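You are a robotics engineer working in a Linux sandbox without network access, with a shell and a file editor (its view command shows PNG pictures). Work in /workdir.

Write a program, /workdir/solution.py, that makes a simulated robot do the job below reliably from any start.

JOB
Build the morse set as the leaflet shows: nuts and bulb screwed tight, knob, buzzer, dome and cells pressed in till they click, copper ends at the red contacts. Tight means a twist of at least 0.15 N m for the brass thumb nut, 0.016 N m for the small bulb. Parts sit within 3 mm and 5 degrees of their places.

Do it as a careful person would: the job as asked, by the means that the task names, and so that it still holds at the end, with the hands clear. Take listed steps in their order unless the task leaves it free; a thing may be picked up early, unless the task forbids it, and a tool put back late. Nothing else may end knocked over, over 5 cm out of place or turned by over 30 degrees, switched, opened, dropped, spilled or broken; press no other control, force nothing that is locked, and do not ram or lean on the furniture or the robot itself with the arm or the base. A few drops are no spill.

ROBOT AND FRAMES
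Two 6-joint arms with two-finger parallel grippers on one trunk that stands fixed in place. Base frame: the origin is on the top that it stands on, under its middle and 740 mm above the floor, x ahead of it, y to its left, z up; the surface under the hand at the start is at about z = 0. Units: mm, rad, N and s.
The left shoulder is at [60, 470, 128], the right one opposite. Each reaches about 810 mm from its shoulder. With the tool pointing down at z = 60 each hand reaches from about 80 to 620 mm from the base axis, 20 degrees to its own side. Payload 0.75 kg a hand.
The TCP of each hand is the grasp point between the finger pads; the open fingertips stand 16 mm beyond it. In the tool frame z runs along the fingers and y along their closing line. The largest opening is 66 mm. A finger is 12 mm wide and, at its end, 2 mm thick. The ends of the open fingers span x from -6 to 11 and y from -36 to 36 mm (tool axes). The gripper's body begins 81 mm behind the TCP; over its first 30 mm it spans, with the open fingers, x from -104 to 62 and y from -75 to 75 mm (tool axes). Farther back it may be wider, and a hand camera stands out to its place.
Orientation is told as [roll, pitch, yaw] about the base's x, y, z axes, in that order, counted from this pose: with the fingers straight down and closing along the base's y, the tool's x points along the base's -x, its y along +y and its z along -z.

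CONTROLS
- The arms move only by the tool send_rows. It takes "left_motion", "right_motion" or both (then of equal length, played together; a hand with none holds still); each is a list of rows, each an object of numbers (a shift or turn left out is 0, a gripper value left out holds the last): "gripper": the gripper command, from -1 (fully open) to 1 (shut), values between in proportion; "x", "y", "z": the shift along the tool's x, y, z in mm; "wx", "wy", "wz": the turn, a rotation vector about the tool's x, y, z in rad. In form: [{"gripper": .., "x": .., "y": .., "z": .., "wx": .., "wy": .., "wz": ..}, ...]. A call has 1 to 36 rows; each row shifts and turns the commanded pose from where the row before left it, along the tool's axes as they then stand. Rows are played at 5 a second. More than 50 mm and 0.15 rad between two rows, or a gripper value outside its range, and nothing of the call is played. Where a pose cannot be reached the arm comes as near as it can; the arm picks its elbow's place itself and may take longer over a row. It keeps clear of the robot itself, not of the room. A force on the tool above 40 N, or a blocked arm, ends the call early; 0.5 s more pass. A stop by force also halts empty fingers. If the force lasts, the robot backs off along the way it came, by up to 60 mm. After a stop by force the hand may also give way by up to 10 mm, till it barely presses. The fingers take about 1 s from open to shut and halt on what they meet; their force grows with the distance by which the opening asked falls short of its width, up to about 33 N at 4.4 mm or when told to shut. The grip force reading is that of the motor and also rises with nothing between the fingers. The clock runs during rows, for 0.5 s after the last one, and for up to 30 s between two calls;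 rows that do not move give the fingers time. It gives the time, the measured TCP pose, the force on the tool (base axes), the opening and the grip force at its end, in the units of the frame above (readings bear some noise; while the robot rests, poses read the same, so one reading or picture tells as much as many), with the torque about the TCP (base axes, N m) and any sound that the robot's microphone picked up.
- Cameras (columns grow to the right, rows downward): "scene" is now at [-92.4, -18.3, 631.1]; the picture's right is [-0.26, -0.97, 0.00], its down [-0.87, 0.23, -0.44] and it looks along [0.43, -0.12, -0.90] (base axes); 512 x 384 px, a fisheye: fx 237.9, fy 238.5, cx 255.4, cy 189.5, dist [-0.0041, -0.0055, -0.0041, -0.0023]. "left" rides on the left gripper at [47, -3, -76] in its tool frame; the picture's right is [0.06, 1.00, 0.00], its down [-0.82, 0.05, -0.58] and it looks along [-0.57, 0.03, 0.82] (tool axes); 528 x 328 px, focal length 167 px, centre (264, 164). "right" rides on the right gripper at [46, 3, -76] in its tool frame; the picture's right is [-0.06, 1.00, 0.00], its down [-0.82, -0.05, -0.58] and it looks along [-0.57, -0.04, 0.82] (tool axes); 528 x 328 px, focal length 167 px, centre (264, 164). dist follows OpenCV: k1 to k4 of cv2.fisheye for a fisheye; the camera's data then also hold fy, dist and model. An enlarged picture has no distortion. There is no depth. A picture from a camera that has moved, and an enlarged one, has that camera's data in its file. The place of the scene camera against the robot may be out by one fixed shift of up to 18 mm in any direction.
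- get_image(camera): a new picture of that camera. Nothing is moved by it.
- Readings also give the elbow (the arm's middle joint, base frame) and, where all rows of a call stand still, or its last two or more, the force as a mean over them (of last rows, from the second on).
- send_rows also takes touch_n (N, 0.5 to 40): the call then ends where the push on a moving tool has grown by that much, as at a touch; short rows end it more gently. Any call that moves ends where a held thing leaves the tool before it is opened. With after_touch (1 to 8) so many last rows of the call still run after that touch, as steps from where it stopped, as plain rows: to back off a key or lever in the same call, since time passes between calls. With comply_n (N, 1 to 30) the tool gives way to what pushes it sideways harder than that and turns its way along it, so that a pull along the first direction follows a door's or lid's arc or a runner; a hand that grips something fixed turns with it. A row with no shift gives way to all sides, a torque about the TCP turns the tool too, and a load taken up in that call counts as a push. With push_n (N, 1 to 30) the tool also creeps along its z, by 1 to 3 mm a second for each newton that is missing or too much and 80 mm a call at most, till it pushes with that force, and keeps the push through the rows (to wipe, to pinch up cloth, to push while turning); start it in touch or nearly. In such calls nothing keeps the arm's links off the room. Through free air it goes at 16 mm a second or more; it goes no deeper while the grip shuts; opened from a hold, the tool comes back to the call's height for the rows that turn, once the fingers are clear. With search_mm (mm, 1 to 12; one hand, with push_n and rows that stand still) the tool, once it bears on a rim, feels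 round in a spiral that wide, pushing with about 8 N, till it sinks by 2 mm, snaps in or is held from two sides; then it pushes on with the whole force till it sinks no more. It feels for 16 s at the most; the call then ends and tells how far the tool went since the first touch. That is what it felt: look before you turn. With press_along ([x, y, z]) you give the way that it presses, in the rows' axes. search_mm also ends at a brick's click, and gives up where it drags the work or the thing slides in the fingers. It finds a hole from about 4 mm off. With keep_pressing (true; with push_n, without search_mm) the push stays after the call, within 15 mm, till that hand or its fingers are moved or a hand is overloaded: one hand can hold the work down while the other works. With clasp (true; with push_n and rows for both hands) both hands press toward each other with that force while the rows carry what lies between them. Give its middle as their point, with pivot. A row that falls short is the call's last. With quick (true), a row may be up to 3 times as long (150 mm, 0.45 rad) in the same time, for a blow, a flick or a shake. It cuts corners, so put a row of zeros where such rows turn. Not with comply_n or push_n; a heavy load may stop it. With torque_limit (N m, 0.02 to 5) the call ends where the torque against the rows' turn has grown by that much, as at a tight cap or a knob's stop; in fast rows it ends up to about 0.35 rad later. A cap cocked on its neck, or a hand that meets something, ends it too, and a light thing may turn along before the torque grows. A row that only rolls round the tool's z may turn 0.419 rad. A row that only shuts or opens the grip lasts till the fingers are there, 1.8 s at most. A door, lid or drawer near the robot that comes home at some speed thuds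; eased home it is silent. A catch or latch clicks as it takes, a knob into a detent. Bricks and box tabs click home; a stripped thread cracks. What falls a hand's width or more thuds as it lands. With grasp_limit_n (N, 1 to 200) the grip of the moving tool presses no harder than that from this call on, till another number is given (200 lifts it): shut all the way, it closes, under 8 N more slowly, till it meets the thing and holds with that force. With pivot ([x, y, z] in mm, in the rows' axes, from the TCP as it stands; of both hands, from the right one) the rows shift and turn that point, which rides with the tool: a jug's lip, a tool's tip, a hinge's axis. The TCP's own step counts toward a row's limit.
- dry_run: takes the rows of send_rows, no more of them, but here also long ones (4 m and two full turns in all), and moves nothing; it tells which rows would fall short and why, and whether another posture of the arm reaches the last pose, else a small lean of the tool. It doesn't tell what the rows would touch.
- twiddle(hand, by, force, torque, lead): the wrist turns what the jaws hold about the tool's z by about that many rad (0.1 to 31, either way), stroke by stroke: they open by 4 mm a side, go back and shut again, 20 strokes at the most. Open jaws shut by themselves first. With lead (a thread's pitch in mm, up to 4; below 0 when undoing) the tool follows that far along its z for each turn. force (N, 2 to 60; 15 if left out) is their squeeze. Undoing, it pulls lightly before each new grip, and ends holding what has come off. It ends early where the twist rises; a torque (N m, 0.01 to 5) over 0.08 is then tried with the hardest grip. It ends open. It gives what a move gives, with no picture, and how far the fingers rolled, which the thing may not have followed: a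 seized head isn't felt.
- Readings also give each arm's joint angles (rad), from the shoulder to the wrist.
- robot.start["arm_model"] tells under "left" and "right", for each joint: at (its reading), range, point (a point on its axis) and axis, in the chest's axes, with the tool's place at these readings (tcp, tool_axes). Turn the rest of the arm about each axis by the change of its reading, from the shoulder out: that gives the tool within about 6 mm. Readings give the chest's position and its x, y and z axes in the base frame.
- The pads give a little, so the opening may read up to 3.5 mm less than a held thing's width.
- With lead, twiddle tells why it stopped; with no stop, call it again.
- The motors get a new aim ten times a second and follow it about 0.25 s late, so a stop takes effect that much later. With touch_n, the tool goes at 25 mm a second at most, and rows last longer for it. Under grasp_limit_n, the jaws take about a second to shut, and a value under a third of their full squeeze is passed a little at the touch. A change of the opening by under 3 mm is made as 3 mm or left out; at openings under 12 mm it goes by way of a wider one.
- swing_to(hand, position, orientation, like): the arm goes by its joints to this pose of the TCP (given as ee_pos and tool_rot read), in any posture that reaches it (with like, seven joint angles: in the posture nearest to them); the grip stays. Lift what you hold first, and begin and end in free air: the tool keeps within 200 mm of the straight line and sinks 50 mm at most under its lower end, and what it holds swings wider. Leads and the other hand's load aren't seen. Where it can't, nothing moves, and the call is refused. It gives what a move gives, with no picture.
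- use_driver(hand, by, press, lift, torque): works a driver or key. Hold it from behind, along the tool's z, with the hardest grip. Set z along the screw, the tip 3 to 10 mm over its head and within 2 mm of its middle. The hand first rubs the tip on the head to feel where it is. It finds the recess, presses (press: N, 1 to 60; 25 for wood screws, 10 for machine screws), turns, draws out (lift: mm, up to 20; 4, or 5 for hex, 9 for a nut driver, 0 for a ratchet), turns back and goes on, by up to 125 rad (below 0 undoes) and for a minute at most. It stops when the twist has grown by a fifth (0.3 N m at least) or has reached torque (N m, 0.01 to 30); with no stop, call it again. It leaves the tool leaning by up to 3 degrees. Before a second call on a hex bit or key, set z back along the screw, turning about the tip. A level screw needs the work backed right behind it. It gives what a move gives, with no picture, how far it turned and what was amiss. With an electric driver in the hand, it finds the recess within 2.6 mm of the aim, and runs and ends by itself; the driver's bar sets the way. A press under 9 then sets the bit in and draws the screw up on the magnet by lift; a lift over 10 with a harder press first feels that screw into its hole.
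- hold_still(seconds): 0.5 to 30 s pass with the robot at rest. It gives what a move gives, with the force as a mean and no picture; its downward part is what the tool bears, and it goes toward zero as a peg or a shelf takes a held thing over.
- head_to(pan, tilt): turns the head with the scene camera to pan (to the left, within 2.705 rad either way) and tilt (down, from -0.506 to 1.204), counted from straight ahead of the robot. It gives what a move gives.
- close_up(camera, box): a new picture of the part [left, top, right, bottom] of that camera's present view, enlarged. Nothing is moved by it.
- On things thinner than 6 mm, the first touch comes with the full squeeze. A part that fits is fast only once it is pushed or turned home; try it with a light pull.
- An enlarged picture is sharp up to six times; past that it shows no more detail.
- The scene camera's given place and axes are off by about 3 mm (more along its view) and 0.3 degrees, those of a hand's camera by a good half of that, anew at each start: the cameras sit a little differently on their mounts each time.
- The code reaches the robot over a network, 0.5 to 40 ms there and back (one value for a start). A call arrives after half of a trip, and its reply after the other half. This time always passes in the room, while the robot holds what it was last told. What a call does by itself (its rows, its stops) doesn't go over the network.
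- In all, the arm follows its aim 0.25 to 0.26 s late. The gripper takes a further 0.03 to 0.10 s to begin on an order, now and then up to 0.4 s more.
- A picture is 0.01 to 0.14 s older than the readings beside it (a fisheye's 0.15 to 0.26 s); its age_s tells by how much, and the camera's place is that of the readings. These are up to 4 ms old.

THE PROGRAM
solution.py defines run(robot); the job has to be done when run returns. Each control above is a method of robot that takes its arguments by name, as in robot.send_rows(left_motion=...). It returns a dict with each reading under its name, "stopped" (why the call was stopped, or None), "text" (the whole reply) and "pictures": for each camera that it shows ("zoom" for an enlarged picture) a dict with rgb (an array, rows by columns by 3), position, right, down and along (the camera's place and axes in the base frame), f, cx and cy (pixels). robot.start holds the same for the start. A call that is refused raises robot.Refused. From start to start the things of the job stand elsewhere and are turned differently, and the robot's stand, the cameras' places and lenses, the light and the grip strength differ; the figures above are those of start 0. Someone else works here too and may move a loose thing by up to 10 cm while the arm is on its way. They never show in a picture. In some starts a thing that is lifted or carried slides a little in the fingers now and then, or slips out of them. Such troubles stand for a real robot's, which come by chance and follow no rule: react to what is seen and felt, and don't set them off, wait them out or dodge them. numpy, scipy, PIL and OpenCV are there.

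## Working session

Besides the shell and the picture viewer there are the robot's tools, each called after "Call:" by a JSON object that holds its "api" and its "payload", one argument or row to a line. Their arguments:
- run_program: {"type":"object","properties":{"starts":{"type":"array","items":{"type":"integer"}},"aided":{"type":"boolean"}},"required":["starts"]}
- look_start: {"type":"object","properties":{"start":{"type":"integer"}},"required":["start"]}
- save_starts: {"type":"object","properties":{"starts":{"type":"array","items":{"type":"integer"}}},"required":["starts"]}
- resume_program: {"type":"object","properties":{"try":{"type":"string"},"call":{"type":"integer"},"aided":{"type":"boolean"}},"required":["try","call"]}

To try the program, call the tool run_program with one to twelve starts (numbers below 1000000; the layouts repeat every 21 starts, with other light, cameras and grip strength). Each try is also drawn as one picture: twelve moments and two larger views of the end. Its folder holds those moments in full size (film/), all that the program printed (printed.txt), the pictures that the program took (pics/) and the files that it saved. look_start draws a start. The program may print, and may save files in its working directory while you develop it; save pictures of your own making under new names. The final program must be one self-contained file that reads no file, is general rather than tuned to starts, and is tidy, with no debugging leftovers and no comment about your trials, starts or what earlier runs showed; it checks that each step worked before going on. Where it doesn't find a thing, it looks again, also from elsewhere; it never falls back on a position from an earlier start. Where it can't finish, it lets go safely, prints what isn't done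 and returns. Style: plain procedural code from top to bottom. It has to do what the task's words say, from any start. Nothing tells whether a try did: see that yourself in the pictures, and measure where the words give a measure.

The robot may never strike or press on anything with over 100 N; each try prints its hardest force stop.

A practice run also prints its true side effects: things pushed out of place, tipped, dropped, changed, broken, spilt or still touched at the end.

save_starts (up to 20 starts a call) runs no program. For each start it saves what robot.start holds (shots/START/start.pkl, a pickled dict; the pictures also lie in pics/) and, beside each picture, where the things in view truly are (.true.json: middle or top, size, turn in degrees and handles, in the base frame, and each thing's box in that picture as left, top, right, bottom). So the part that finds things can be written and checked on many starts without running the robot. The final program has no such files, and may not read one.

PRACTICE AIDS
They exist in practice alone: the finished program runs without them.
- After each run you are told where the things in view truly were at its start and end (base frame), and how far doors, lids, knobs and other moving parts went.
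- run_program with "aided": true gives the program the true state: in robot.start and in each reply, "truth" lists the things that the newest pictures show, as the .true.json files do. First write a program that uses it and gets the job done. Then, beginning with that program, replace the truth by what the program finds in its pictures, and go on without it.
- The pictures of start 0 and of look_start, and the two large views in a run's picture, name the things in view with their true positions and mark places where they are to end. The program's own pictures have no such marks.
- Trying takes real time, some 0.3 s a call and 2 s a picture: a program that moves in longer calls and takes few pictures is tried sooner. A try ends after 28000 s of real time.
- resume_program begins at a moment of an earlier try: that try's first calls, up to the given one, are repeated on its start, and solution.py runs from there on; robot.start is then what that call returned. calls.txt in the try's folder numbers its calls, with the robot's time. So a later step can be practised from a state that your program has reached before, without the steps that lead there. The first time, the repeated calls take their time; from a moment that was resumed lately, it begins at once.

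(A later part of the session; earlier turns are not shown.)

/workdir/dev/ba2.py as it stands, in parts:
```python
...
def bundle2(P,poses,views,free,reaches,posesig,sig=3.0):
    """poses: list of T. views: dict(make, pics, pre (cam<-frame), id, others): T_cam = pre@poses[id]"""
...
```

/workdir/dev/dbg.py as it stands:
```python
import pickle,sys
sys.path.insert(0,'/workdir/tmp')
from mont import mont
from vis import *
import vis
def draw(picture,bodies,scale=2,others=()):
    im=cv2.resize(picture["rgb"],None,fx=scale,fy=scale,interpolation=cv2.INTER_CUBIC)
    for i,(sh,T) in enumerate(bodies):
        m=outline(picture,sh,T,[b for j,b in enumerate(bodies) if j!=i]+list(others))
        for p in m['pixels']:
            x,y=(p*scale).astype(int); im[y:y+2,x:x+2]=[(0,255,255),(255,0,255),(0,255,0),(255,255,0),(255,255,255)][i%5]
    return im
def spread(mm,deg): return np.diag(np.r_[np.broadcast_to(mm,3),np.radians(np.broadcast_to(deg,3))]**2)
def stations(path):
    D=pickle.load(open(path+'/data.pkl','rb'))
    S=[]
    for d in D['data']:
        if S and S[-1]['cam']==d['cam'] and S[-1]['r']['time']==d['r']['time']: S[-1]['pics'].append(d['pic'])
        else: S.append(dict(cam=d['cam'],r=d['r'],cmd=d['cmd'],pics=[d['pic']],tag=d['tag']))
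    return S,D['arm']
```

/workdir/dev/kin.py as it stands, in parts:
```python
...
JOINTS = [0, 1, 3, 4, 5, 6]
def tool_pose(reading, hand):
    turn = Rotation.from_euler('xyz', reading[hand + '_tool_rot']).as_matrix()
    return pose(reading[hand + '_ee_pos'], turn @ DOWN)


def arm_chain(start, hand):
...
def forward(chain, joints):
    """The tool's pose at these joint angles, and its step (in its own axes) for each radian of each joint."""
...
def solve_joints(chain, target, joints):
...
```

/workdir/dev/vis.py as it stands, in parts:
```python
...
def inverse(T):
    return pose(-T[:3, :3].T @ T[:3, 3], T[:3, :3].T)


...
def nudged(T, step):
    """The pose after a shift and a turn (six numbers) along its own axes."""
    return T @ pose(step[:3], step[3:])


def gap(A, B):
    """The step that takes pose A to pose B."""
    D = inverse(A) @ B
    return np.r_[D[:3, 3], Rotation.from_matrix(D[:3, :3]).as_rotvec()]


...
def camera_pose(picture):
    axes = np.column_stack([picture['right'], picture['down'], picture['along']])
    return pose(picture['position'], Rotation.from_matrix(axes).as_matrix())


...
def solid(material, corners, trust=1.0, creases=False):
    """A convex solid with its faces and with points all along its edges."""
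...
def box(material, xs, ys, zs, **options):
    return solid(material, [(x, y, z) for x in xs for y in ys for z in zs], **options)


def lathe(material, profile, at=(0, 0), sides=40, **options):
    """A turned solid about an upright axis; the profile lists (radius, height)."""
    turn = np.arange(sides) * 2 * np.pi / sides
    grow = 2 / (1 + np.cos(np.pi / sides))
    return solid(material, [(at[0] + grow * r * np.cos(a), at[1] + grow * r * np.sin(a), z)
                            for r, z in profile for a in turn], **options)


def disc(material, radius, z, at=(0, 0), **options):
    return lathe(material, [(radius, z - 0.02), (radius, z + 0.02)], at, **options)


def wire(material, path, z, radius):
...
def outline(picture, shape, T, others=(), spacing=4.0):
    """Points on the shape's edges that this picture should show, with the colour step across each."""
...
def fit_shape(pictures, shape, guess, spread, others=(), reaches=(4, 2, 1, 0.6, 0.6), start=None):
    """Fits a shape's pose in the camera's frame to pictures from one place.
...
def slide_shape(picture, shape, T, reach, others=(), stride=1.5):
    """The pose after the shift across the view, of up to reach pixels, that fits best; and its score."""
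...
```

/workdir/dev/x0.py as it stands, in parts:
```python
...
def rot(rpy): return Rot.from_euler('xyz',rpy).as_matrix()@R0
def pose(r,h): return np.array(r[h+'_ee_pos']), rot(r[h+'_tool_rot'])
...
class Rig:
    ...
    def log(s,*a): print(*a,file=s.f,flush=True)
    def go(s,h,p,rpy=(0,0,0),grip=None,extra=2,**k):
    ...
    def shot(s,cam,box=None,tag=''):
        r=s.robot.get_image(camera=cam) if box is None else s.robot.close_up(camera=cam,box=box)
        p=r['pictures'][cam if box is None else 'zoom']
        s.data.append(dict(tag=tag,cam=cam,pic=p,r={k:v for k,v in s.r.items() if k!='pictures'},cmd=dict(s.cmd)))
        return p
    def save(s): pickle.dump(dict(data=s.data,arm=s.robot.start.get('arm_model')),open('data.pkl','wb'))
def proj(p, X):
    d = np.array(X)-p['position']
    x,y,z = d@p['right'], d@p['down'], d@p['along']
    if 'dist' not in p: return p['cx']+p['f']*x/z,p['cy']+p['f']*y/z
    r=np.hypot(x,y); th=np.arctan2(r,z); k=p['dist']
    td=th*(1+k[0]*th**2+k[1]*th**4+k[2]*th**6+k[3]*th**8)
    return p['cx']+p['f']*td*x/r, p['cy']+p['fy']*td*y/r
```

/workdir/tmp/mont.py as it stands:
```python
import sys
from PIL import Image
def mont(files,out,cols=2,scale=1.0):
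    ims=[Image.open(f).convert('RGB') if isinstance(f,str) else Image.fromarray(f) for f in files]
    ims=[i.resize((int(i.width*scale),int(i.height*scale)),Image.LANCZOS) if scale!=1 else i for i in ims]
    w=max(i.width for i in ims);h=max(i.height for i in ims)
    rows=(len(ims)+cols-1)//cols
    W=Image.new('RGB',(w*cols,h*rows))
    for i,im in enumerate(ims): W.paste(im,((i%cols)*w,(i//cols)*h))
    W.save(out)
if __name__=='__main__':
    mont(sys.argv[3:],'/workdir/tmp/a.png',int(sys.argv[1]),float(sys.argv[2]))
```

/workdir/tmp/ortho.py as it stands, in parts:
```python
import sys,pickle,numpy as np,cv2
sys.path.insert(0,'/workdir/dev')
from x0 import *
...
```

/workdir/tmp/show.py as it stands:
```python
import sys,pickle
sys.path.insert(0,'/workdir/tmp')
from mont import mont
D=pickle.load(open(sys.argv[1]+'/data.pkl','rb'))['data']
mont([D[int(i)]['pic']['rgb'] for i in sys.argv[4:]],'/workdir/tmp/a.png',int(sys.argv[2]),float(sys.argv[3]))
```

View /workdir/tmp/a.png

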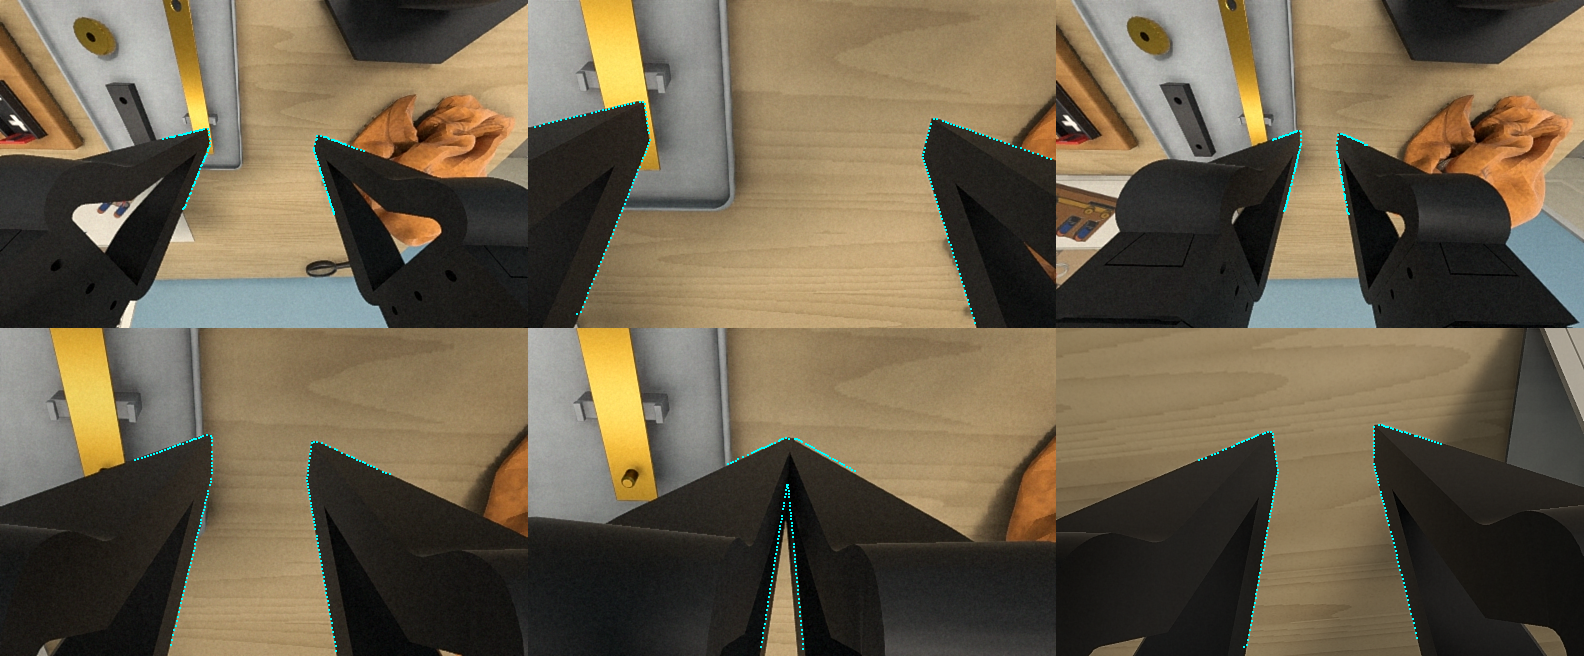

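```bash
cd /workdir
cat > solution.py <<'E'
import sys; sys.path.insert(0,'/workdir/dev')
from x0 import Rig,proj,rot
import pickle
from kin import *
def run(robot):
    g=Rig(robot); h='left'
    def dry(h,Ts):
        c=pose(*g.cmd[h]);rows=[]
        for T in Ts: rows.append(dict(zip(('x','y','z','wx','wy','wz'),map(float,gap(c,T)))));c=T
        try: r=robot.dry_run(**{h+'_motion':rows})
        except robot.Refused as e: return 'REFUSED '+str(e)
        return r['text']
    g.go('left',(200,250,200)); g.go(h,(200,50,110),(0,0,0))
    for y in (0,40,80):
        for yaw in (-135,-90,-60,-30,0,30,60,90):
            R=rot((0,0,np.radians(yaw)))
            g.log('DRY',y,yaw,dry(h,[pose((200,y,45),R)]+[pose((x,y,45),R) for x in range(140,70,-5)]).replace('\n',' | '))
    for yaw in (-2.6,-1.8,-.9,0,.8,1.5):
        g.go(h,(200,30,90),(0,0,yaw)); g.shot(h); g.shot(h,[164,10,364,134])
    g.go(h,(200,30,90),(0,0,0))
    def aim(h,X,az,el,dist,zooms=(50,)):
        # camera looks at X from azimuth az, elevation el
        M=inverse(tool_pose(robot.start,h))@camera_pose(robot.start['pictures'][h])
        d=-np.array([np.cos(el)*np.cos(az),np.cos(el)*np.sin(az),np.sin(el)])
        pitch=-(np.pi/2-el-0.25)
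        R=Rotation.from_euler('z',az+np.pi).as_matrix()@rot((0,pitch,0))
        p=np.array(X)-dist*d-R@M[:3,3]
        g.go(h,(p[0],p[1],max(p[2],g.cmd[h][0][2],100)),R); g.go(h,p,R)
        pic=g.shot(h); u,v=proj(pic,X); u=np.clip(u,75,450);v=np.clip(v,47,280)
        g.shot(h,[u-75,v-47,u+75,v+47])
    for X,az,el in (((62,189,15),1.9,.75),((62,189,15),2.6,.8),((107,189,12),1.57,1.0),((153,189,12),2.2,.8),((233,190,12),1.8,.9),((233,190,12),3.1,1.0),((250,265,17),2.4,.8),((100,265,17),2.9,1.2),((100,265,17),2.0,1.2)):
        aim('left',X,az,el,170)
    g.go('left',(200,300,200)); g.go('left',(300,450,250))
    h='right'
    g.go('right',(200,-300,200))
    for yaw in (-1.5,-.8,0,.9,1.8,2.6):
        g.go(h,(200,-70,90),(0,0,yaw)); g.shot(h); g.shot(h,[164,10,364,134])
    g.go(h,(200,-200,150),(0,0,0))
    for X,az,el in (((97,-301,20),3.14,1.0),((97,-301,20),3.9,1.1),((140,-343,20),3.0,.85),((143,-263,14),3.6,.85),((218,-271,17),3.3,.8),((215,-341,17),2.8,.9),((218,-271,17),4.2,1.0)):
        aim(h,X,az,el,170)
    g.save()
E
```

```text
(no output)
```

Call:
{"api": "run_program", "payload": {
  "starts": [1]
}}

```text
start 1: the program ran to its end; ended at 110 s after 131 calls; force stops 0; side effects: none; picture: runs/009_start1/film.png
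truly, at the start (base frame, mm): morse board middle [183.0, -18.0, 20.0], turned -90.0 degrees; spacer block middle [233.0, 190.0, 10.0], turned 0.0 degrees; brass strip middle [165.0, 265.0, 21.0], turned 0.0 degrees; brass thumb nut middle [153.0, 189.0, 11.0], turned 90.0 degrees; brass thumb nut middle [107.0, 189.0, 11.0], turned 90.0 degrees; round cell middle [218.0, -271.0, 17.0], turned -92.0 degrees; round cell middle [215.0, -341.0, 17.0], turned 88.0 degrees; key knob middle [62.0, 189.0, 15.0], turned 90.0 degrees; buzzer middle [143.0, -263.0, 14.0], turned 88.0 degrees; lamp dome middle [140.0, -343.0, 23.0], turned 88.0 degrees; orange t-shirt middle [289.0, 547.0, 31.0], its own corners (two of the hem, then the upper outer ends) [[321.0, 558.0, 9.0], [295.0, 565.0, 1.0], [231.0, 633.0, 1.0], [316.0, 447.0, 2.0]], the middle of its top edge [245.0, 530.0, 2.0], 21% lying open; buzzer parts tray middle [167.0, -304.0, 7.0], turned -92.0 degrees; magnifying glass middle [630.0, 560.0, 9.0], turned -65.0 degrees; tape measure middle [650.0, -530.0, 33.0], turned -70.0 degrees; key parts tray middle [165.0, 225.0, 10.0], turned -90.0 degrees; morse set leaflet middle [415.0, -15.0, 133.0], turned -89.0 degrees
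truly, at the end (base frame, mm): morse board middle [183.0, -18.0, 20.0], turned -90.0 degrees; spacer block middle [233.0, 190.0, 10.0], turned 0.0 degrees; brass strip middle [165.0, 265.0, 21.0], turned 0.0 degrees; brass thumb nut middle [153.0, 189.0, 11.0], turned 90.0 degrees; brass thumb nut middle [107.0, 189.0, 11.0], turned 90.0 degrees; round cell middle [218.0, -271.0, 17.0], turned -92.0 degrees; round cell middle [215.0, -341.0, 17.0], turned 88.0 degrees; key knob middle [62.0, 189.0, 15.0], turned 90.0 degrees; buzzer middle [143.0, -263.0, 14.0], turned 88.0 degrees; small bulb middle [97.0, -301.0, 19.0], turned 88.0 degrees; lamp dome middle [140.0, -343.0, 23.0], turned 88.0 degrees; buzzer parts tray middle [167.0, -304.0, 7.0], turned -92.0 degrees; orange t-shirt middle [289.0, 547.0, 31.0], its own corners (two of the hem, then the upper outer ends) [[321.0, 558.0, 9.0], [295.0, 565.0, 1.0], [231.0, 633.0, 1.0], [316.0, 447.0, 2.0]], the middle of its top edge [245.0, 530.0, 2.0], 21% lying open; morse set leaflet middle [415.0, -15.0, 133.0], turned -89.0 degrees; key parts tray middle [165.0, 225.0, 10.0], turned -90.0 degrees; magnifying glass middle [630.0, 560.0, 9.0], turned -65.0 degrees
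```

```bash
cd /workdir; grep DRY runs/009_start1/log.txt | cut -c1-330; grep -v DRY runs/009_start1/log.txt | grep -v 'None$' | cut -c1-400
```

```text
DRY 0 -135 left hand would fall short: row 15 (row 15: the arm would meet the robot's body; short by 6.0 mm and 0.0 rad; no clear posture reaches the last pose from here; it does with the tool turned by [0.367, 0.367, 0.0] rad about the base axes)
DRY 0 -90 left hand would fall short: row 12, 13, 14, 15 (row 12: the arm would meet the robot's body; short by 4.0 mm and 0.0 rad; no clear posture reaches the last pose from here)
DRY 0 -60 left hand would fall short: row 12, 13, 14, 15 (row 12: the arm would meet the robot's body; short by 5.0 mm and 0.0 rad; no clear posture reaches the last pose from here)
DRY 0 -30 every row is in reach
DRY 0 0 every row is in reach
DRY 0 30 every row is in reach
DRY 0 60 left hand would fall short: row 12, 13, 14, 15 (row 12: the arm would meet the robot's body; short by 4.0 mm and 0.0 rad; no clear posture reaches the last pose from here)
DRY 0 90 left hand would fall short: row 12, 13, 14, 15 (row 12: the arm would meet the robot's body; short by 6.0 mm and 0.017 rad; no clear posture reaches the last pose from here)
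DRY 40 -135 left hand would fall short: row 15 (row 15: the arm would meet the robot's body; short by 7.0 mm and 0.0 rad; no clear posture reaches the last pose from here; it does with the tool turned by [0.192, 0.192, 0.0] rad about the base axes)
DRY 40 -90 left hand would fall short: row 14, 15 (row 14: the arm would meet the robot's body; short by 5.0 mm and 0.0 rad; no clear posture reaches the last pose from here; it does with the tool turned by [0.0, 0.524, 0.0] rad about the base axes)
DRY 40 -60 left hand would fall short: row 14, 15 (row 14: the arm would meet the robot's body; short by 5.0 mm and 0.0 rad; no clear posture reaches the last pose from here)
DRY 40 -30 left hand would fall short: row 14, 15 (row 14: the arm would meet the robot's body; short by 4.0 mm and 0.0 rad; no clear posture reaches the last pose from here)
DRY 40 0 every row is in reach
DRY 40 30 every row is in reach
DRY 40 60 every row is in reach
DRY 40 90 left hand would fall short: row 13, 14, 15 (row 13: joint 6 at its end (1 is at the shoulder); short by 7.0 mm and 0.017 rad; no clear posture reaches the last pose from here)
DRY 80 -135 left hand would fall short: row 14, 15 (row 14: the arm would meet the robot's body; short by 6.0 mm and 0.0 rad; no clear posture reaches the last pose from here; it does with the tool turned by [0.192, 0.192, 0.0] rad about the base axes)
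DRY 80 -90 every row is in reach
DRY 80 -60 every row is in reach
DRY 80 -30 every row is in reach
DRY 80 0 every row is in reach
DRY 80 30 every row is in reach
DRY 80 60 every row is in reach
DRY 80 90 left hand would fall short: row 14, 15 (row 14: joint 6 at its end (1 is at the shoulder); short by 7.0 mm and 0.017 rad; no clear posture reaches the last pose from here; it does with the tool turned by [0.0, -0.262, 0.0] rad about the base axes)
```

```bash
cd /workdir; python3 tmp/show.py runs/009_start1 3 1 13 15 17 19 21 25 27 29 43 45 47 49 51 53 55
```

```text
(no output)
```

View /workdir/tmp/a.png

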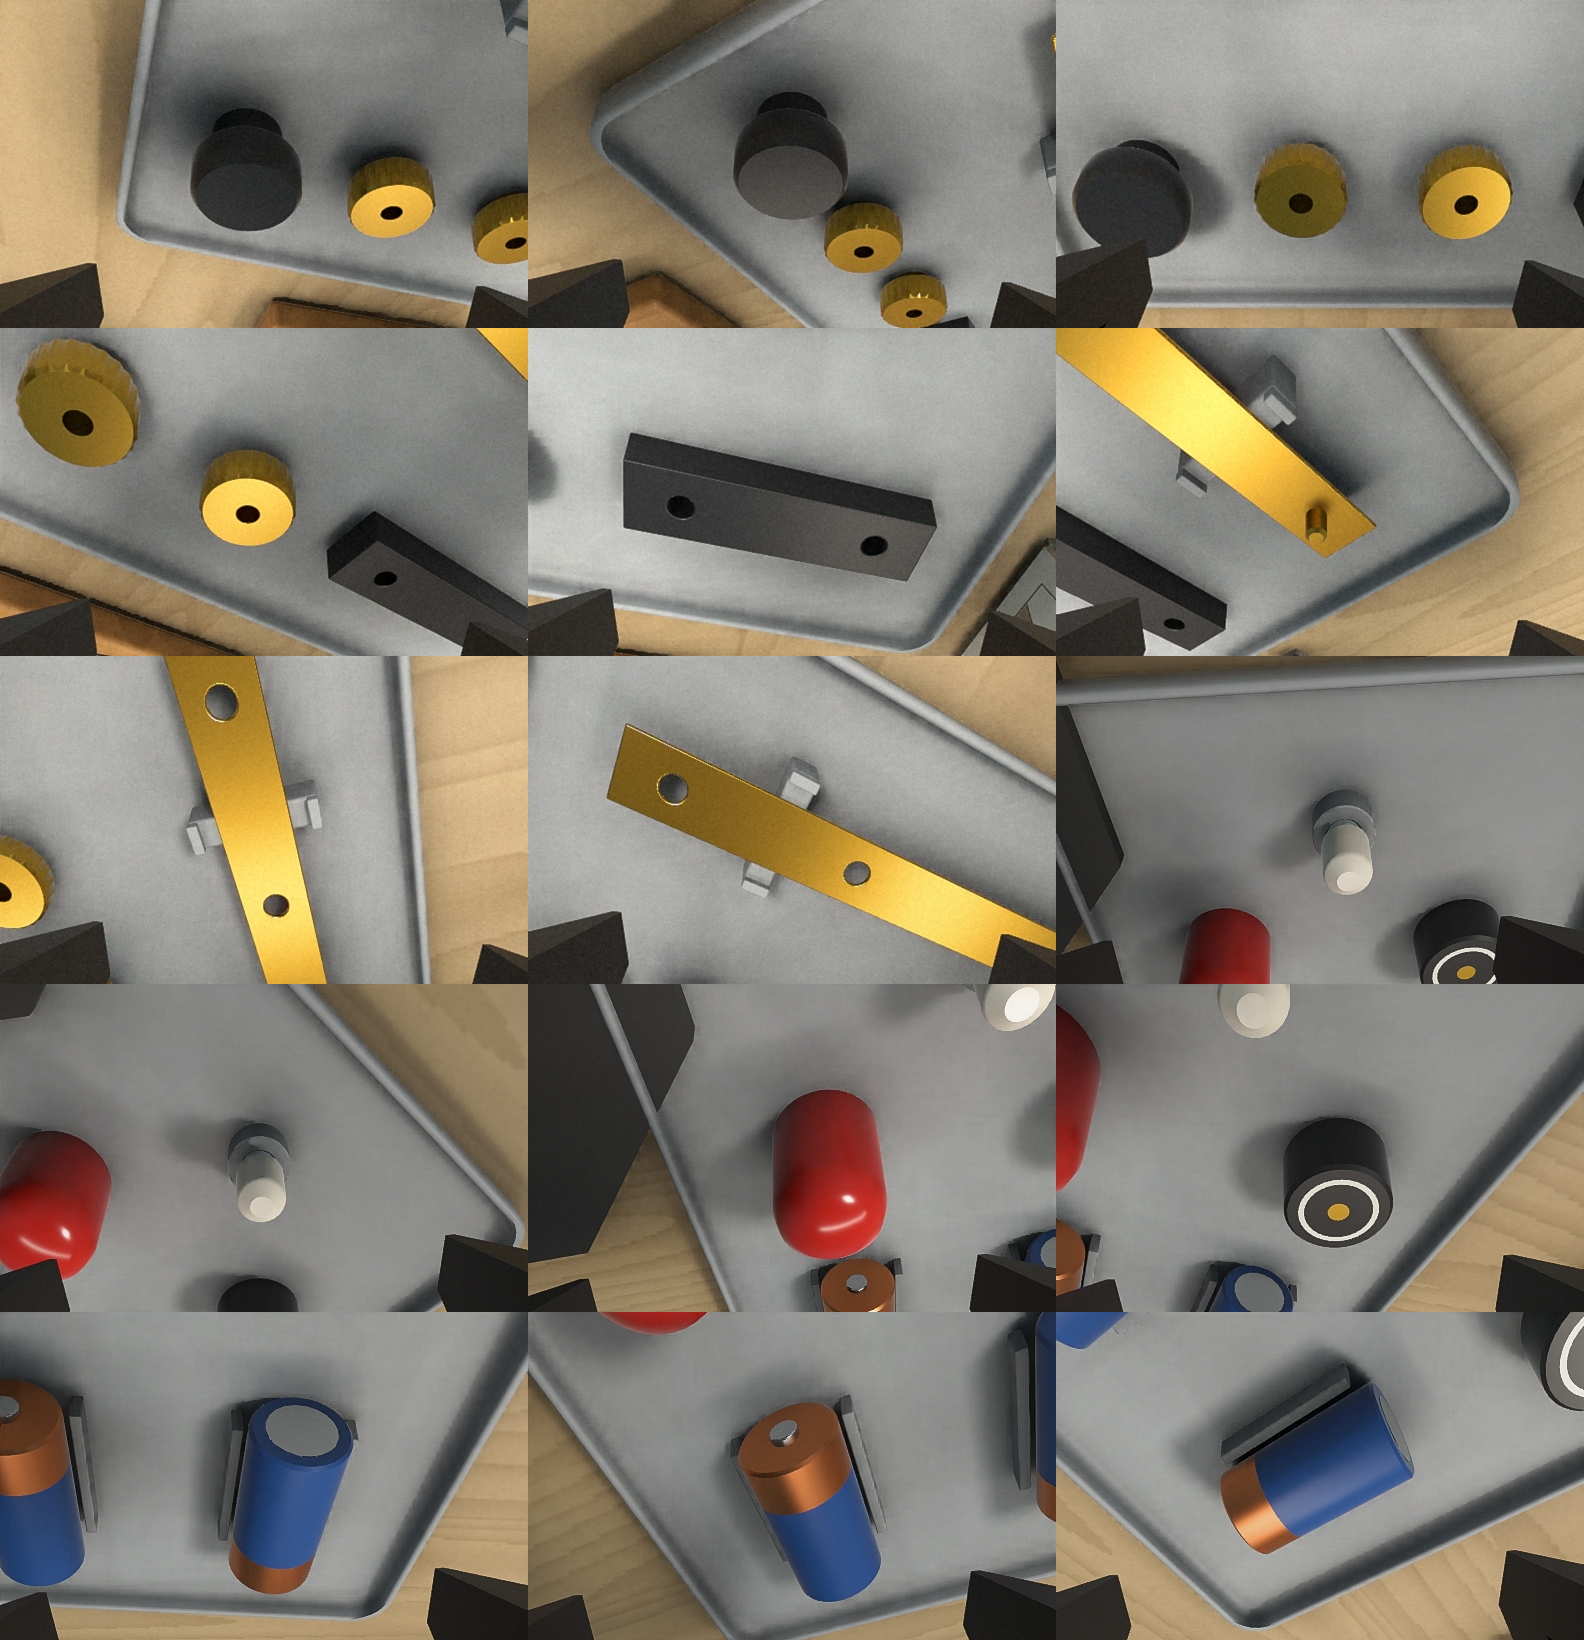

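```bash
cd /workdir/dev; cat > shapes.py <<'E'
from vis import *

# ---------------------------------------------------------------- the kit (mm; the board's x runs right, y ahead)

BOARD_TOP = 18.0
STUDS = [(-95, -55), (-40, -55)]
POST, RING, SOCKET = (85, -55), (28, 40), (92, 40)
HOLDERS = [(-92, 35), (-34, 35)]


def board_shape():
    top = BOARD_TOP
    shape = [box('wood', (-124.2, 124.2), (-84.15, 84.15), (0, top - 0.5), trust=0.3),
             box('wood', (-123.2, 123.2), (-83.2, 83.2), (1, top), trust=0),
             box('table', (-135, 135), (-95, 95), (-1, 0), trust=0),
             lathe('brass', [(4.86, top), (4.86, 26.8), (4.06, 27.6)], POST, 20),
             lathe('white', [(18.9, top), (18.9, 24.05)], RING), disc('any', 15.32, 24.05, RING),
             lathe('white', [(19.87, top), (19.87, 21.8)], SOCKET),
             lathe('brass', [(11.55, 21.8), (11.55, 30.3)], SOCKET, creases=True), disc('any', 5.08, 30.3, SOCKET)]
    shape += [lathe('brass', [(2.87, top), (2.87, 36.85), (2.07, 37.65)], stud, 20) for stud in STUDS]
    for x, y in HOLDERS:
        floor, paint = 21.25, (21.25, 21.35)
        shape += [box('dark', (x - 16.3, x + 16.3), (y - 28.75, y + 28.75), (top, floor), trust=0.5),
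                  box('white', (x - 8.57, x + 8.57), (y + 11.35, y + 15.55), paint),
                  box('white', (x - 2.1, x + 2.1), (y + 4.88, y + 22.02), paint),
                  box('white', (x - 7.37, x + 7.37), (y - 14.65, y - 10.9), paint)]
        for side, end in ((-1, 'dark'), (1, 'red')):
            shape += [box('dark', (x + side * 13.65, x + side * 16.38), (y - 28.65, y + 28.65), (floor, 28.4), trust=0.5),
                      box(end, (x - 12.6, x + 12.6), (y + side * 25.9, y + side * 28.8), (floor, 38.8), trust=0.5)]
    for material, path in [('dark', [(-98, 6), (-113, -8), (-116, -30), (-112, -47)]),
                           ('dark', [(-63.9, 62), (-62.2, 9)]),
                           ('red', [(-9, 73.9), (24, 72.2)]), ('red', [(29, 72), (88, 73.9)]),
                           ('red', [(28, 60), (27.9, 69)]), ('red', [(92, 61), (91.9, 70)]),
                           ('green', [(43.5, 29.4), (58, 12), (60, -30), (81.5, -51.5)]),
                           ('green', [(75.4, 29), (66, 12), (61, -6.1)])]:
        shape += wire(material, path, top + 0.78, 0.72)
    return shape


def finger_shape(opening):
    """Both fingers in the tool's frame: the wedges that are fitted, and their roots, which only hide things."""
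    wedge = [(x, y, 16) for x in (-1.1, 8.9) for y in (-0.08, 1.4)] + [(x, y, -24) for x in (-15.6, 17) for y in (4, 18.8)]
    root = [(x, y, z) for x, z, inner, outer in [(-17, -24, 4, 19), (18, -24, 4, 19), (-29, -52, 6, 27), (25, -36, 5, 26),
                                                 (32, -48, 5, 25), (32, -58, 5, 25), (20, -74, 6, 25), (-20, -74, 6, 25)]
            for y in (inner, outer)]
    return [solid(material, (np.array(corners) + (0, opening / 2, 0)) * (1, side, 1), trust=trust)
            for side in (-1, 1) for material, corners, trust in (('dark', wedge, 1), ('any', root, 0))]


BOARD = board_shape()
E
cat > t10.py <<'E'
from dbg import *
from kin import *
from shapes import *
from scipy.optimize import least_squares
np.set_printoptions(suppress=True,linewidth=200)
st=pickle.load(open('/workdir/shots/1/start.pkl','rb'))
S=stations('/workdir/runs/006_start1')[0]+stations('/workdir/runs/009_start1')[0]
F=stations('/workdir/runs/007_start1')[0]
TB0=pose((183,-18,0),(0,0,-np.pi/2))
out={}
for h in ('left','right'):
    ch=arm_chain(st,h); M0=inverse(ch['tool'])@camera_pose(st['pictures'][h])
    fs=[]
    for s in [s for s in F if s['cam']==h][:5]:
        T,sh,info=fit_shape(s['pics'],finger_shape(s['r'][h+'_width']),inverse(M0),spread(3,.15))
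        print(h,s['r'][h+'_width'],round(sh,2),(gap(inverse(M0),T)*[1,1,1,57,57,57]).round(2)); fs.append(T)
    Mf=inverse(fs[0]); V=[]
    for s in S:
        if s['cam']!=h or abs(s['r'][h+'_ee_pos'][1])>150: continue
        oth=[(finger_shape(66),fs[0])]; p=s['pics'][0]; G=inverse(camera_pose(p))@TB0
        best=max((slide_shape(p,BOARD,pose(rotation=G[:3,2]*a)@G,24,oth) for a in (-.09,-.045,0,.045,.09)),key=lambda b:b[1])
        T,sh,_=fit_shape(s['pics'][:1],BOARD,G,spread(20,8),oth,start=best[0],reaches=(6,5,4,3,2))
        T,sh,info=fit_shape(s['pics'],BOARD,G,spread(20,8),oth,start=T,reaches=(4,3,2,1,1))
        q=solve_joints(ch,camera_pose(p)@inverse(M0),np.take(s['r'][h+'_joint angles'],JOINTS))
        qc=solve_joints(ch,pose(*s['cmd'][h]),q)
        V.append((q,T,sh,qc))
    print([round(v[2],2) for v in V])
    def res(x,pr=True,flex=0):
        TB=pose((183+x[12],-18+x[13],x[15]),(0,0,-np.pi/2+x[14]))
        r=[gap(nudged(forward(ch,q+x[:6]+flex*x[16:22]*(q-qc))[0],x[6:12])@Mf,TB@inverse(T))*[1,1,1,100,100,100] for q,T,_,qc in V]
        return np.r_[np.ravel(r)/.2,x/np.r_[[.05]*6,[2]*3,[.004]*3,.4,.4,.006,.1,[1]*6]] if pr else np.array(r)
    for flex in (1,0):
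        f=least_squares(res,np.zeros(22),kwargs=dict(flex=flex))
        print(np.degrees(f.x[:6]).round(2),f.x[6:9].round(2),np.degrees(f.x[9:12]).round(2),f.x[12:].round(3),'rms',res(f.x,False,flex).std(0).round(2))
    out[h]=(ch,M0,Mf,f.x)
pickle.dump(out,open('/workdir/tmp/cal1.pkl','wb'))
E
python3 t10.py
```

```text
left 66.0 0.99 [-3.84 -1.24  1.82  0.06  0.01  0.12]
left 50.0 0.71 [ 0.53  0.75 -8.15  0.05  0.01 -0.05]
left 33.0 0.68 [  1.33   0.21 -10.     0.04   0.    -0.03]
left 23.0 0.7 [  2.32  -0.14 -12.25   0.02  -0.01  -0.02]
left 13.0 1.0 [-3.69 -1.27  1.6   0.03 -0.04  0.03]
[np.float64(0.94), np.float64(0.93), np.float64(0.96), np.float64(0.95), np.float64(0.94), np.float64(0.94), np.float64(0.94), np.float64(0.97), np.float64(0.93), np.float64(0.93), np.float64(0.94), np.float64(0.96), np.float64(0.94), np.float64(0.96)]
[ 0.54  0.43 -0.22 -1.9   0.45 -0.32] [ 0.02 -0.5  -0.24] [0.05 0.13 0.  ] [-0.154  0.447  0.005  0.     0.038  0.027 -0.017  0.208  0.061  0.024] rms [0.29 0.26 0.17 0.15 0.15 0.13]
[ 0.55  0.38 -0.22 -2.07  0.51 -0.28] [ 0.01 -0.48  0.24] [0.04 0.13 0.  ] [-0.204  0.628  0.005  0.002  0.     0.     0.     0.     0.     0.   ] rms [0.3  0.24 0.26 0.15 0.17 0.11]
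right 66.0 1.0 [-0.81  0.81  0.33 -0.02  0.01 -0.21]
right 50.0 1.0 [-0.8   0.8   0.39 -0.02 -0.02 -0.23]
right 33.0 1.0 [-0.79  0.8   0.4  -0.01 -0.02 -0.19]
right 23.0 1.0 [-0.8   0.81  0.4  -0.02 -0.03 -0.13]
right 13.0 1.0 [-0.8   0.81  0.39 -0.01 -0.03 -0.06]
[np.float64(0.95), np.float64(0.85), np.float64(0.93), np.float64(0.97), np.float64(0.93), np.float64(0.97), np.float64(0.95), np.float64(0.93), np.float64(0.97), np.float64(0.98), np.float64(0.95), np.float64(0.95), np.float64(0.95), np.float64(0.95), np.float64(0.95)]
[-0.53 -0.08  0.2   1.79 -0.33  0.44] [ 0.22 -0.15  0.68] [0.08 0.15 0.  ] [ 0.23   0.677  0.005  0.001 -0.053  0.025  0.04   0.131  0.036 -0.025] rms [0.2  0.44 0.21 0.23 0.15 0.08]
[-0.53 -0.04  0.18  1.7  -0.32  0.41] [ 0.22 -0.2   0.63] [0.08 0.15 0.  ] [0.263 0.782 0.005 0.002 0.    0.    0.    0.    0.    0.   ] rms [0.22 0.46 0.18 0.23 0.15 0.08]
```

```bash
cd /workdir/dev; cat > t11.py <<'E'
from ba2 import *
from kin import *
from shapes import *
np.set_printoptions(suppress=True,linewidth=200)
cal=pickle.load(open('/workdir/tmp/cal1.pkl','rb'))
S=stations('/workdir/runs/006_start1')[0]+stations('/workdir/runs/009_start1')[0]
cams=[]
for s in S:
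    h=s['cam']
    if h=='scene' or abs(s['r'][h+'_ee_pos'][1])<150: continue
    ch,M0,Mf,x=cal[h]; q=solve_joints(ch,camera_pose(s['pics'][0])@inverse(M0),np.take(s['r'][h+'_joint angles'],JOINTS))
    cams.append((s,nudged(forward(ch,q+x[:6])[0],x[6:12])@Mf,[(finger_shape(66),inverse(Mf))]))
def G(P): return type('g',(),P)
RY=pose(rotation=(0,np.pi/2,0))
def lie(material,profile,**k):
    a=np.arange(40)*np.pi/20
    return solid(material,[(x,r*np.cos(t),r*np.sin(t)) for r,x in profile for t in a],**k)
parts={
'spacer':(dict(l=42.5,w=11,h=12,hx=27.5,r=3.6),lambda P:(lambda g:[box('dark',(-g.l,g.l),(-g.w,g.w),(0,g.h),creases=True)]+[disc('black',g.r,g.h,(s*g.hx,0),sides=24) for s in(-1,1)])(G(P)),[((233,190,4),0)]),
'strip':(dict(l=105,w=10,h=1.5,a=-90,b=-35,c=90,r=3.6,pr=2.5,ph=10),lambda P:(lambda g:[box('brass',(-g.l,g.l),(-g.w,g.w),(0,g.h))]+[disc('any',g.r,g.h,(x,0),sides=24) for x in(g.a,g.b)]+[lathe('brass',[(g.pr,g.h),(g.pr,g.ph-.6),(g.pr-.6,g.ph)],(g.c,0),20,creases=True)])(G(P)),[((165,265,16),0)]),
'nut':(dict(R=12.3,R2=12,h=14.5,r=3.1),lambda P:(lambda g:[lathe('brass',[(g.R,0),(g.R,g.h-.5),(g.R2,g.h)],creases=True),disc('black',g.r,g.h,sides=24)])(G(P)),[((153,189,4),0),((107,189,4),0)]),
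'knob':(dict(r=9,h=8,r1=12,r2=15,h2=12,h3=19,r4=13,h4=21),lambda P:(lambda g:[lathe('dark',[(g.r,0),(g.r,g.h)]),lathe('dark',[(g.r1,g.h),(g.r2,g.h2),(g.r2,g.h3),(g.r4,g.h4)])])(G(P)),[((62,189,4),0)]),
'buzzer':(dict(R=15,h1=19,R2=14,h=20,a=11.5,b=10,c=3),lambda P:(lambda g:[lathe('dark',[(g.R,0),(g.R,g.h1),(g.R2,g.h)]),disc('white',g.a,g.h),disc('dark',g.b,g.h+.03),disc('brass',g.c,g.h+.06,sides=20)])(G(P)),[((143,-263,4),0)]),
'dome':(dict(R=15,h=26,r1=14,h1=31,r2=11,h2=35,r3=6,h3=37.5,r4=2,h4=38),lambda P:(lambda g:[lathe('red',[(g.R,0),(g.R,g.h),(g.r1,g.h1),(g.r2,g.h2),(g.r3,g.h3),(g.r4,g.h4)])])(G(P)),[((140,-343,4),0)]),
'bulb':(dict(R=6.5,r0=5,h0=12,h1=14,h2=26,r3=5.5,h3=28.5,r4=3.5,h4=30,cr=8.5,ch=8),lambda P:(lambda g:[lathe('white',[(g.r0,g.h0),(g.R,g.h1),(g.R,g.h2),(g.r3,g.h3),(g.r4,g.h4)],sides=24),lathe('steel',[(4.7,0),(4.7,g.h0)],sides=24,trust=0),lathe('any',[(g.cr,0),(g.cr,g.ch)])])(G(P)),[((97,-301,4),0)]),
'cell':(dict(R=13,a=-25,b=10,c=23,d=25,r=3),lambda P:(lambda g:[lie('blue',[(g.R-.7,g.a),(g.R,g.a+.7),(g.R,g.b)]),lie('copper',[(g.R,g.b),(g.R,g.c-.7),(g.R-.7,g.c)]),lie('steel',[(g.r,g.c),(g.r,g.d)],trust=.3)])(G(P)),[((218,-271,17),-2),((215,-341,17),178)]),
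}
ims=[];res={}
for name,(P,make,places) in parts.items():
    if len(sys.argv)>1 and name not in sys.argv: continue
    views=[];poses=[];B=make(P)
    for at,yaw in places:
        W=pose(at,(0,0,np.radians(yaw)))
        for s,C,oth in cams:
            T=inverse(C)@W
            if T[2,3]>200 or T[2,3]<40: continue
            pics=[p for p in s['pics'] if len(outline(p,B,T,oth)['points'])>15]
            if not pics or pics[-1]['f']<200: continue
            T2,sh,_=fit_shape(pics,B,T,spread(1.5,.3),oth,reaches=(3,2,2,1))
            if sh<.3: continue
            views.append(dict(make=make,pics=pics,pre=np.eye(4),id=len(poses),others=oth,C=C,W=W));poses.append(T)
    print('==',name,len(views))
    P,poses=bundle2(P,poses,views,list(P),(3,2,2,1.5,1,1,.5,.5),[.7,.7,.5,.004,.004,.01],sig=2)
    E=np.array([gap(v['W'],v['C']@T) for v,T in zip(views,poses)]); print(E.mean(0).round(2)[:3],E.std(0).round(2)[:3])
    res[name]=P
    for v,T in list(zip(views,poses))[-2:]:
        im=draw(v['pics'][-1],[(make(P),T)],2,v['others']); m=outline(v['pics'][-1],make(P),T)['pixels'].mean(0)*2
        x=int(np.clip(m[0]-195,0,1056-390));y=int(np.clip(m[1]-195,0,656-390)); ims.append(im[y:y+390,x:x+390])
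mont(ims,'/workdir/tmp/a.png',4)
E
python3 t11.py
```

```text
== spacer 7
inl 0.962 med 0.146
l=42.34 w=10.95 h=11.41 hx=27.53 r=3.65
[-0.63  0.64 -0.28] [0.26 0.36 0.6 ]
== strip 9
inl 0.966 med 0.148
l=105.02(0.2) w=9.93 h=0.38 a=-90.24(0.2) b=-35.08(0.2) c=90.48(0.2) r=3.68 pr=2.69 ph=7.83
[-0.16  0.79  0.09] [0.41 0.41 0.35]
== nut 14
inl 0.799 med 0.331
R=12.81 R2=12.42 h=9.90 r=3.00
[ 1.02 -1.88  1.21] [1.13 1.59 0.86]
== knob 4
inl 0.899 med 0.249
r=9.85 h=7.92(1.6) r1=12.47(1.0) r2=14.79 h2=11.89 h3=20.07 r4=13.58 h4=22.03
[-0.98 -0.14  0.06] [0.24 0.97 1.38]
== buzzer 5
inl 0.975 med 0.108
R=14.92 h1=18.29 R2=13.75 h=19.39 a=11.03 b=9.40 c=3.20
[0.88 1.58 0.43] [0.39 0.78 0.27]
== dome 8
inl 0.99 med 0.23
R=14.66 h=28.27 r1=13.62 h1=32.27 r2=10.94(0.7) h2=35.19(0.6) r3=6.00(2.0) h3=37.50(2.0) r4=2.00(2.0) h4=38.00(2.0)
[ 0.71  1.91 -0.03] [0.42 0.92 0.4 ]
== bulb 7
inl 0.913 med 0.142
R=6.44 r0=6.60 h0=15.52(0.9) h1=14.36(0.6) h2=27.62(0.6) r3=6.24 h3=28.79(0.5) r4=3.50(2.0) h4=30.00(2.0) cr=8.50(2.0) ch=8.00(2.0)
[-0.02  1.67  0.05] [0.4  0.68 0.31]
== cell 13
inl 0.888 med 0.244
R=12.88 a=-24.95(0.2) b=10.13(0.2) c=22.45(0.2) d=24.58(0.2) r=3.28
[-0.01 -0.6   0.08] [0.33 1.65 0.47]
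```

View /workdir/tmp/a.png

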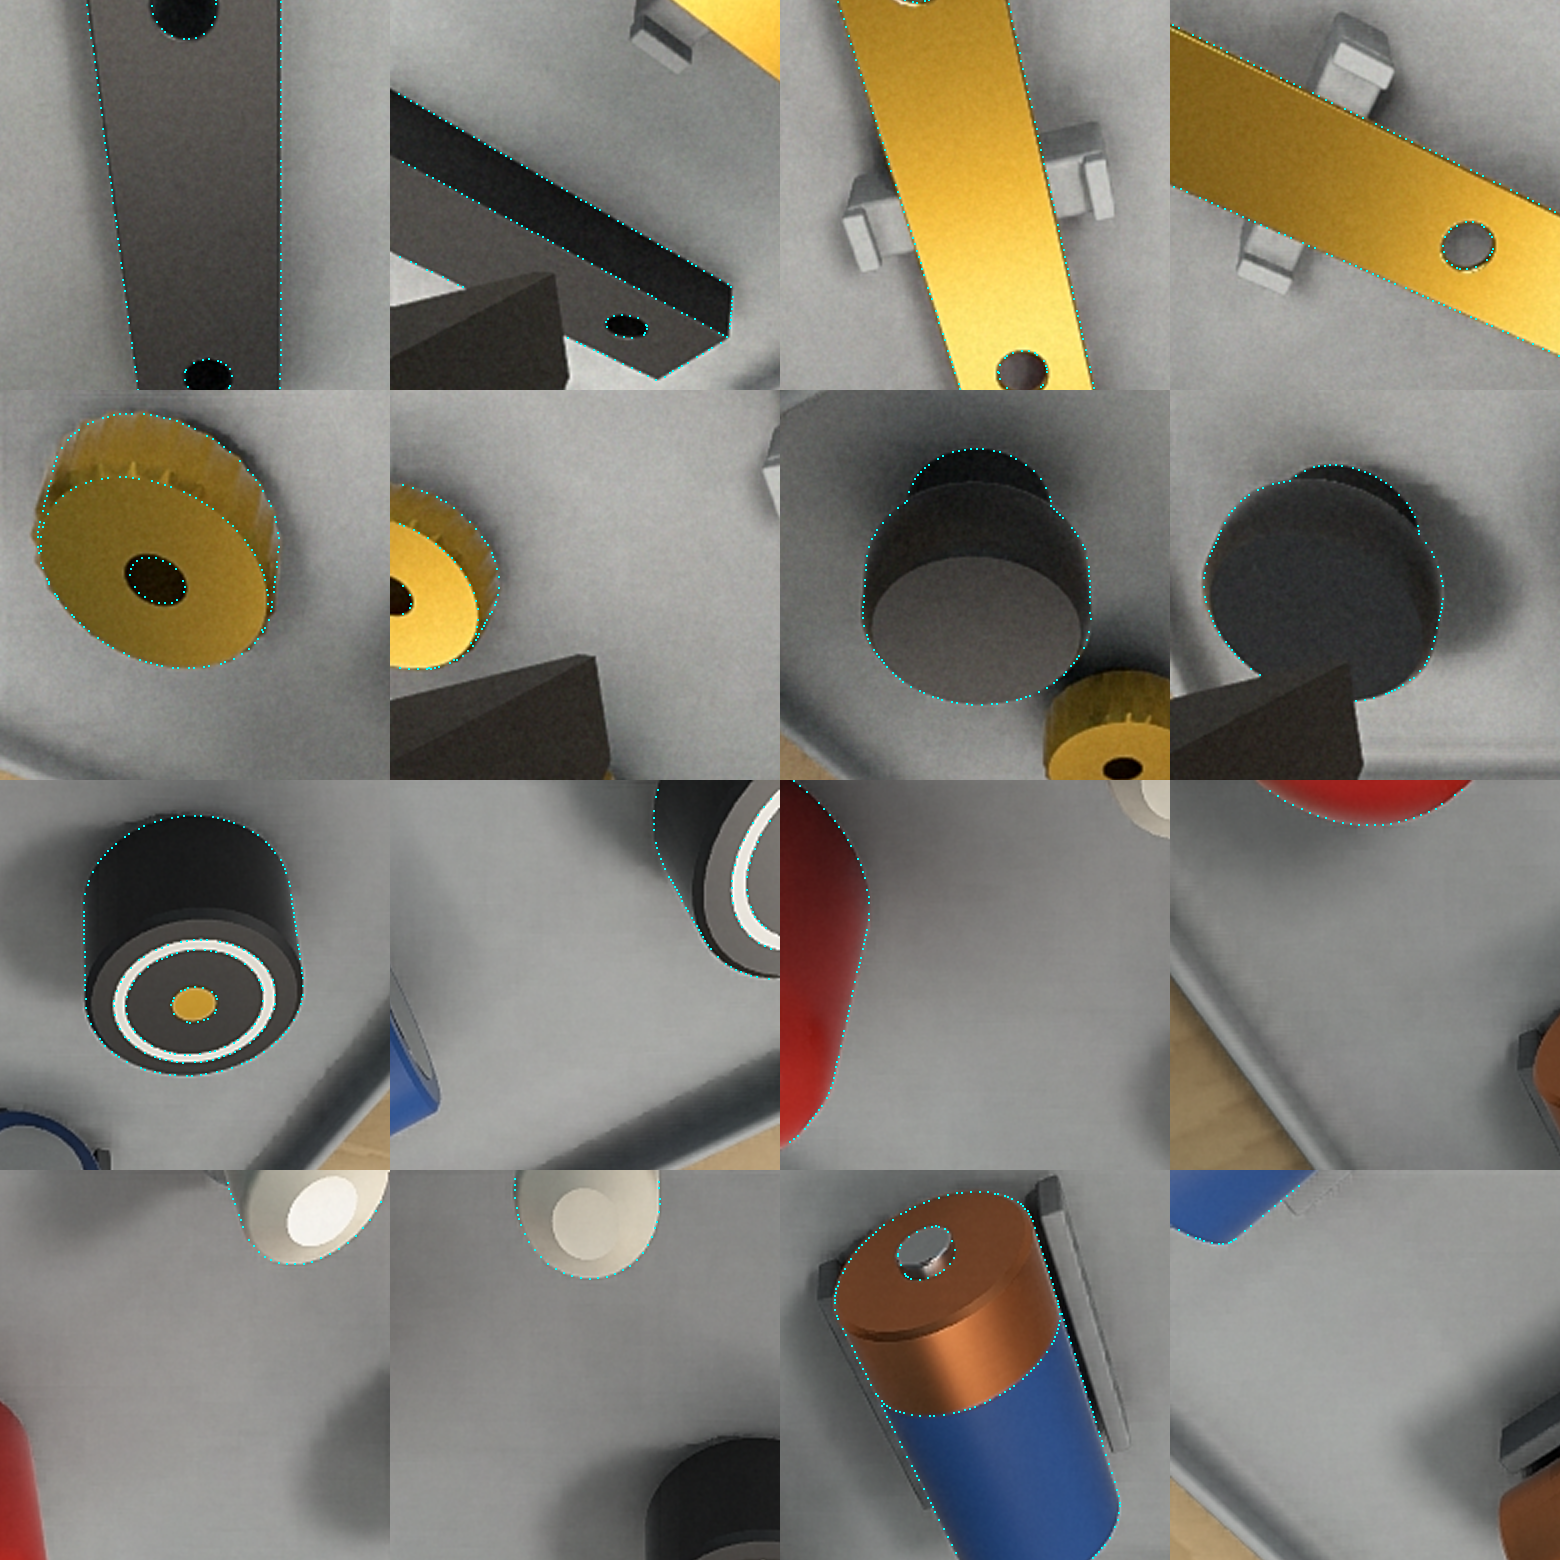

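```bash
cd /workdir/dev; python3 - <<'E'
s=open('t11.py').read()
import re
a=s.index("'nut':");b=s.index("'buzzer':")
s=s[:a]+"""'nut':(dict(R=12.4,R2=12,h0=5,h1=14,r=3.1),lambda P:(lambda g:[lathe('brass',[(g.R,g.h0),(g.R,g.h1)],trust=.5),disc('brass',g.R2,14.5,trust=0),lathe('brass',[(g.R2,14.2),(g.R2,14.5)],creases=True),disc('black',g.r,14.5,sides=24)])(G(P)),[((153,189,4),0),((107,189,4),0)]),
'knob':(dict(r=9.8,r1=12.5,r2=14.8,h2=11.9,h3=18,r4=13.3),lambda P:(lambda g:[lathe('dark',[(g.r,0),(g.r,8)]),lathe('dark',[(g.r1,8),(g.r2,g.h2),(g.r2,g.h3),(g.r4,21)],creases=True)])(G(P)),[((62,189,4),0)]),
"""+s[b:]
a=s.index("'bulb':");b=s.index("'cell':")
s=s[:a]+"""'bulb':(dict(R=6.45,h1=13,h2=27,r4=3.5,cr=8,ch=9),lambda P:(lambda g:[lathe('white',[(g.R,g.h1),(g.R,g.h2),(g.r4,30)],sides=24),disc('any',g.r4,30,sides=24),lathe('steel',[(4.7,0),(4.7,g.h1)],sides=24,trust=0),lathe('dark',[(g.cr,0),(g.cr,g.ch)])])(G(P)),[((97,-301,4),0)]),
"""+s[b:]
s=s.replace("list(zip(views,poses))[-2:]","list(zip(views,poses))[:4]")
open('t11.py','w').write(s)
E
python3 t11.py nut knob bulb
```

```text
== nut 14
inl 0.789 med 0.437
R=12.72 R2=12.00(2.0) h0=5.76(0.3) h1=12.84(0.4) r=3.10(2.0)
[-0.37 -0.   -0.  ] [0.4  0.64 0.13]
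== knob 5
inl 0.772 med 0.382
r=9.99 r1=12.64 r2=14.81 h2=11.70 h3=17.47(0.4) r4=14.34
[-0.9  -0.2   0.31] [0.2  0.86 0.96]
== bulb 7
inl 0.758 med 0.371
R=6.61 h1=15.33(0.2) h2=27.04(1.9) r4=6.66 cr=8.17 ch=7.20(1.2)
[0.16 1.72 0.05] [0.24 0.74 0.14]
```

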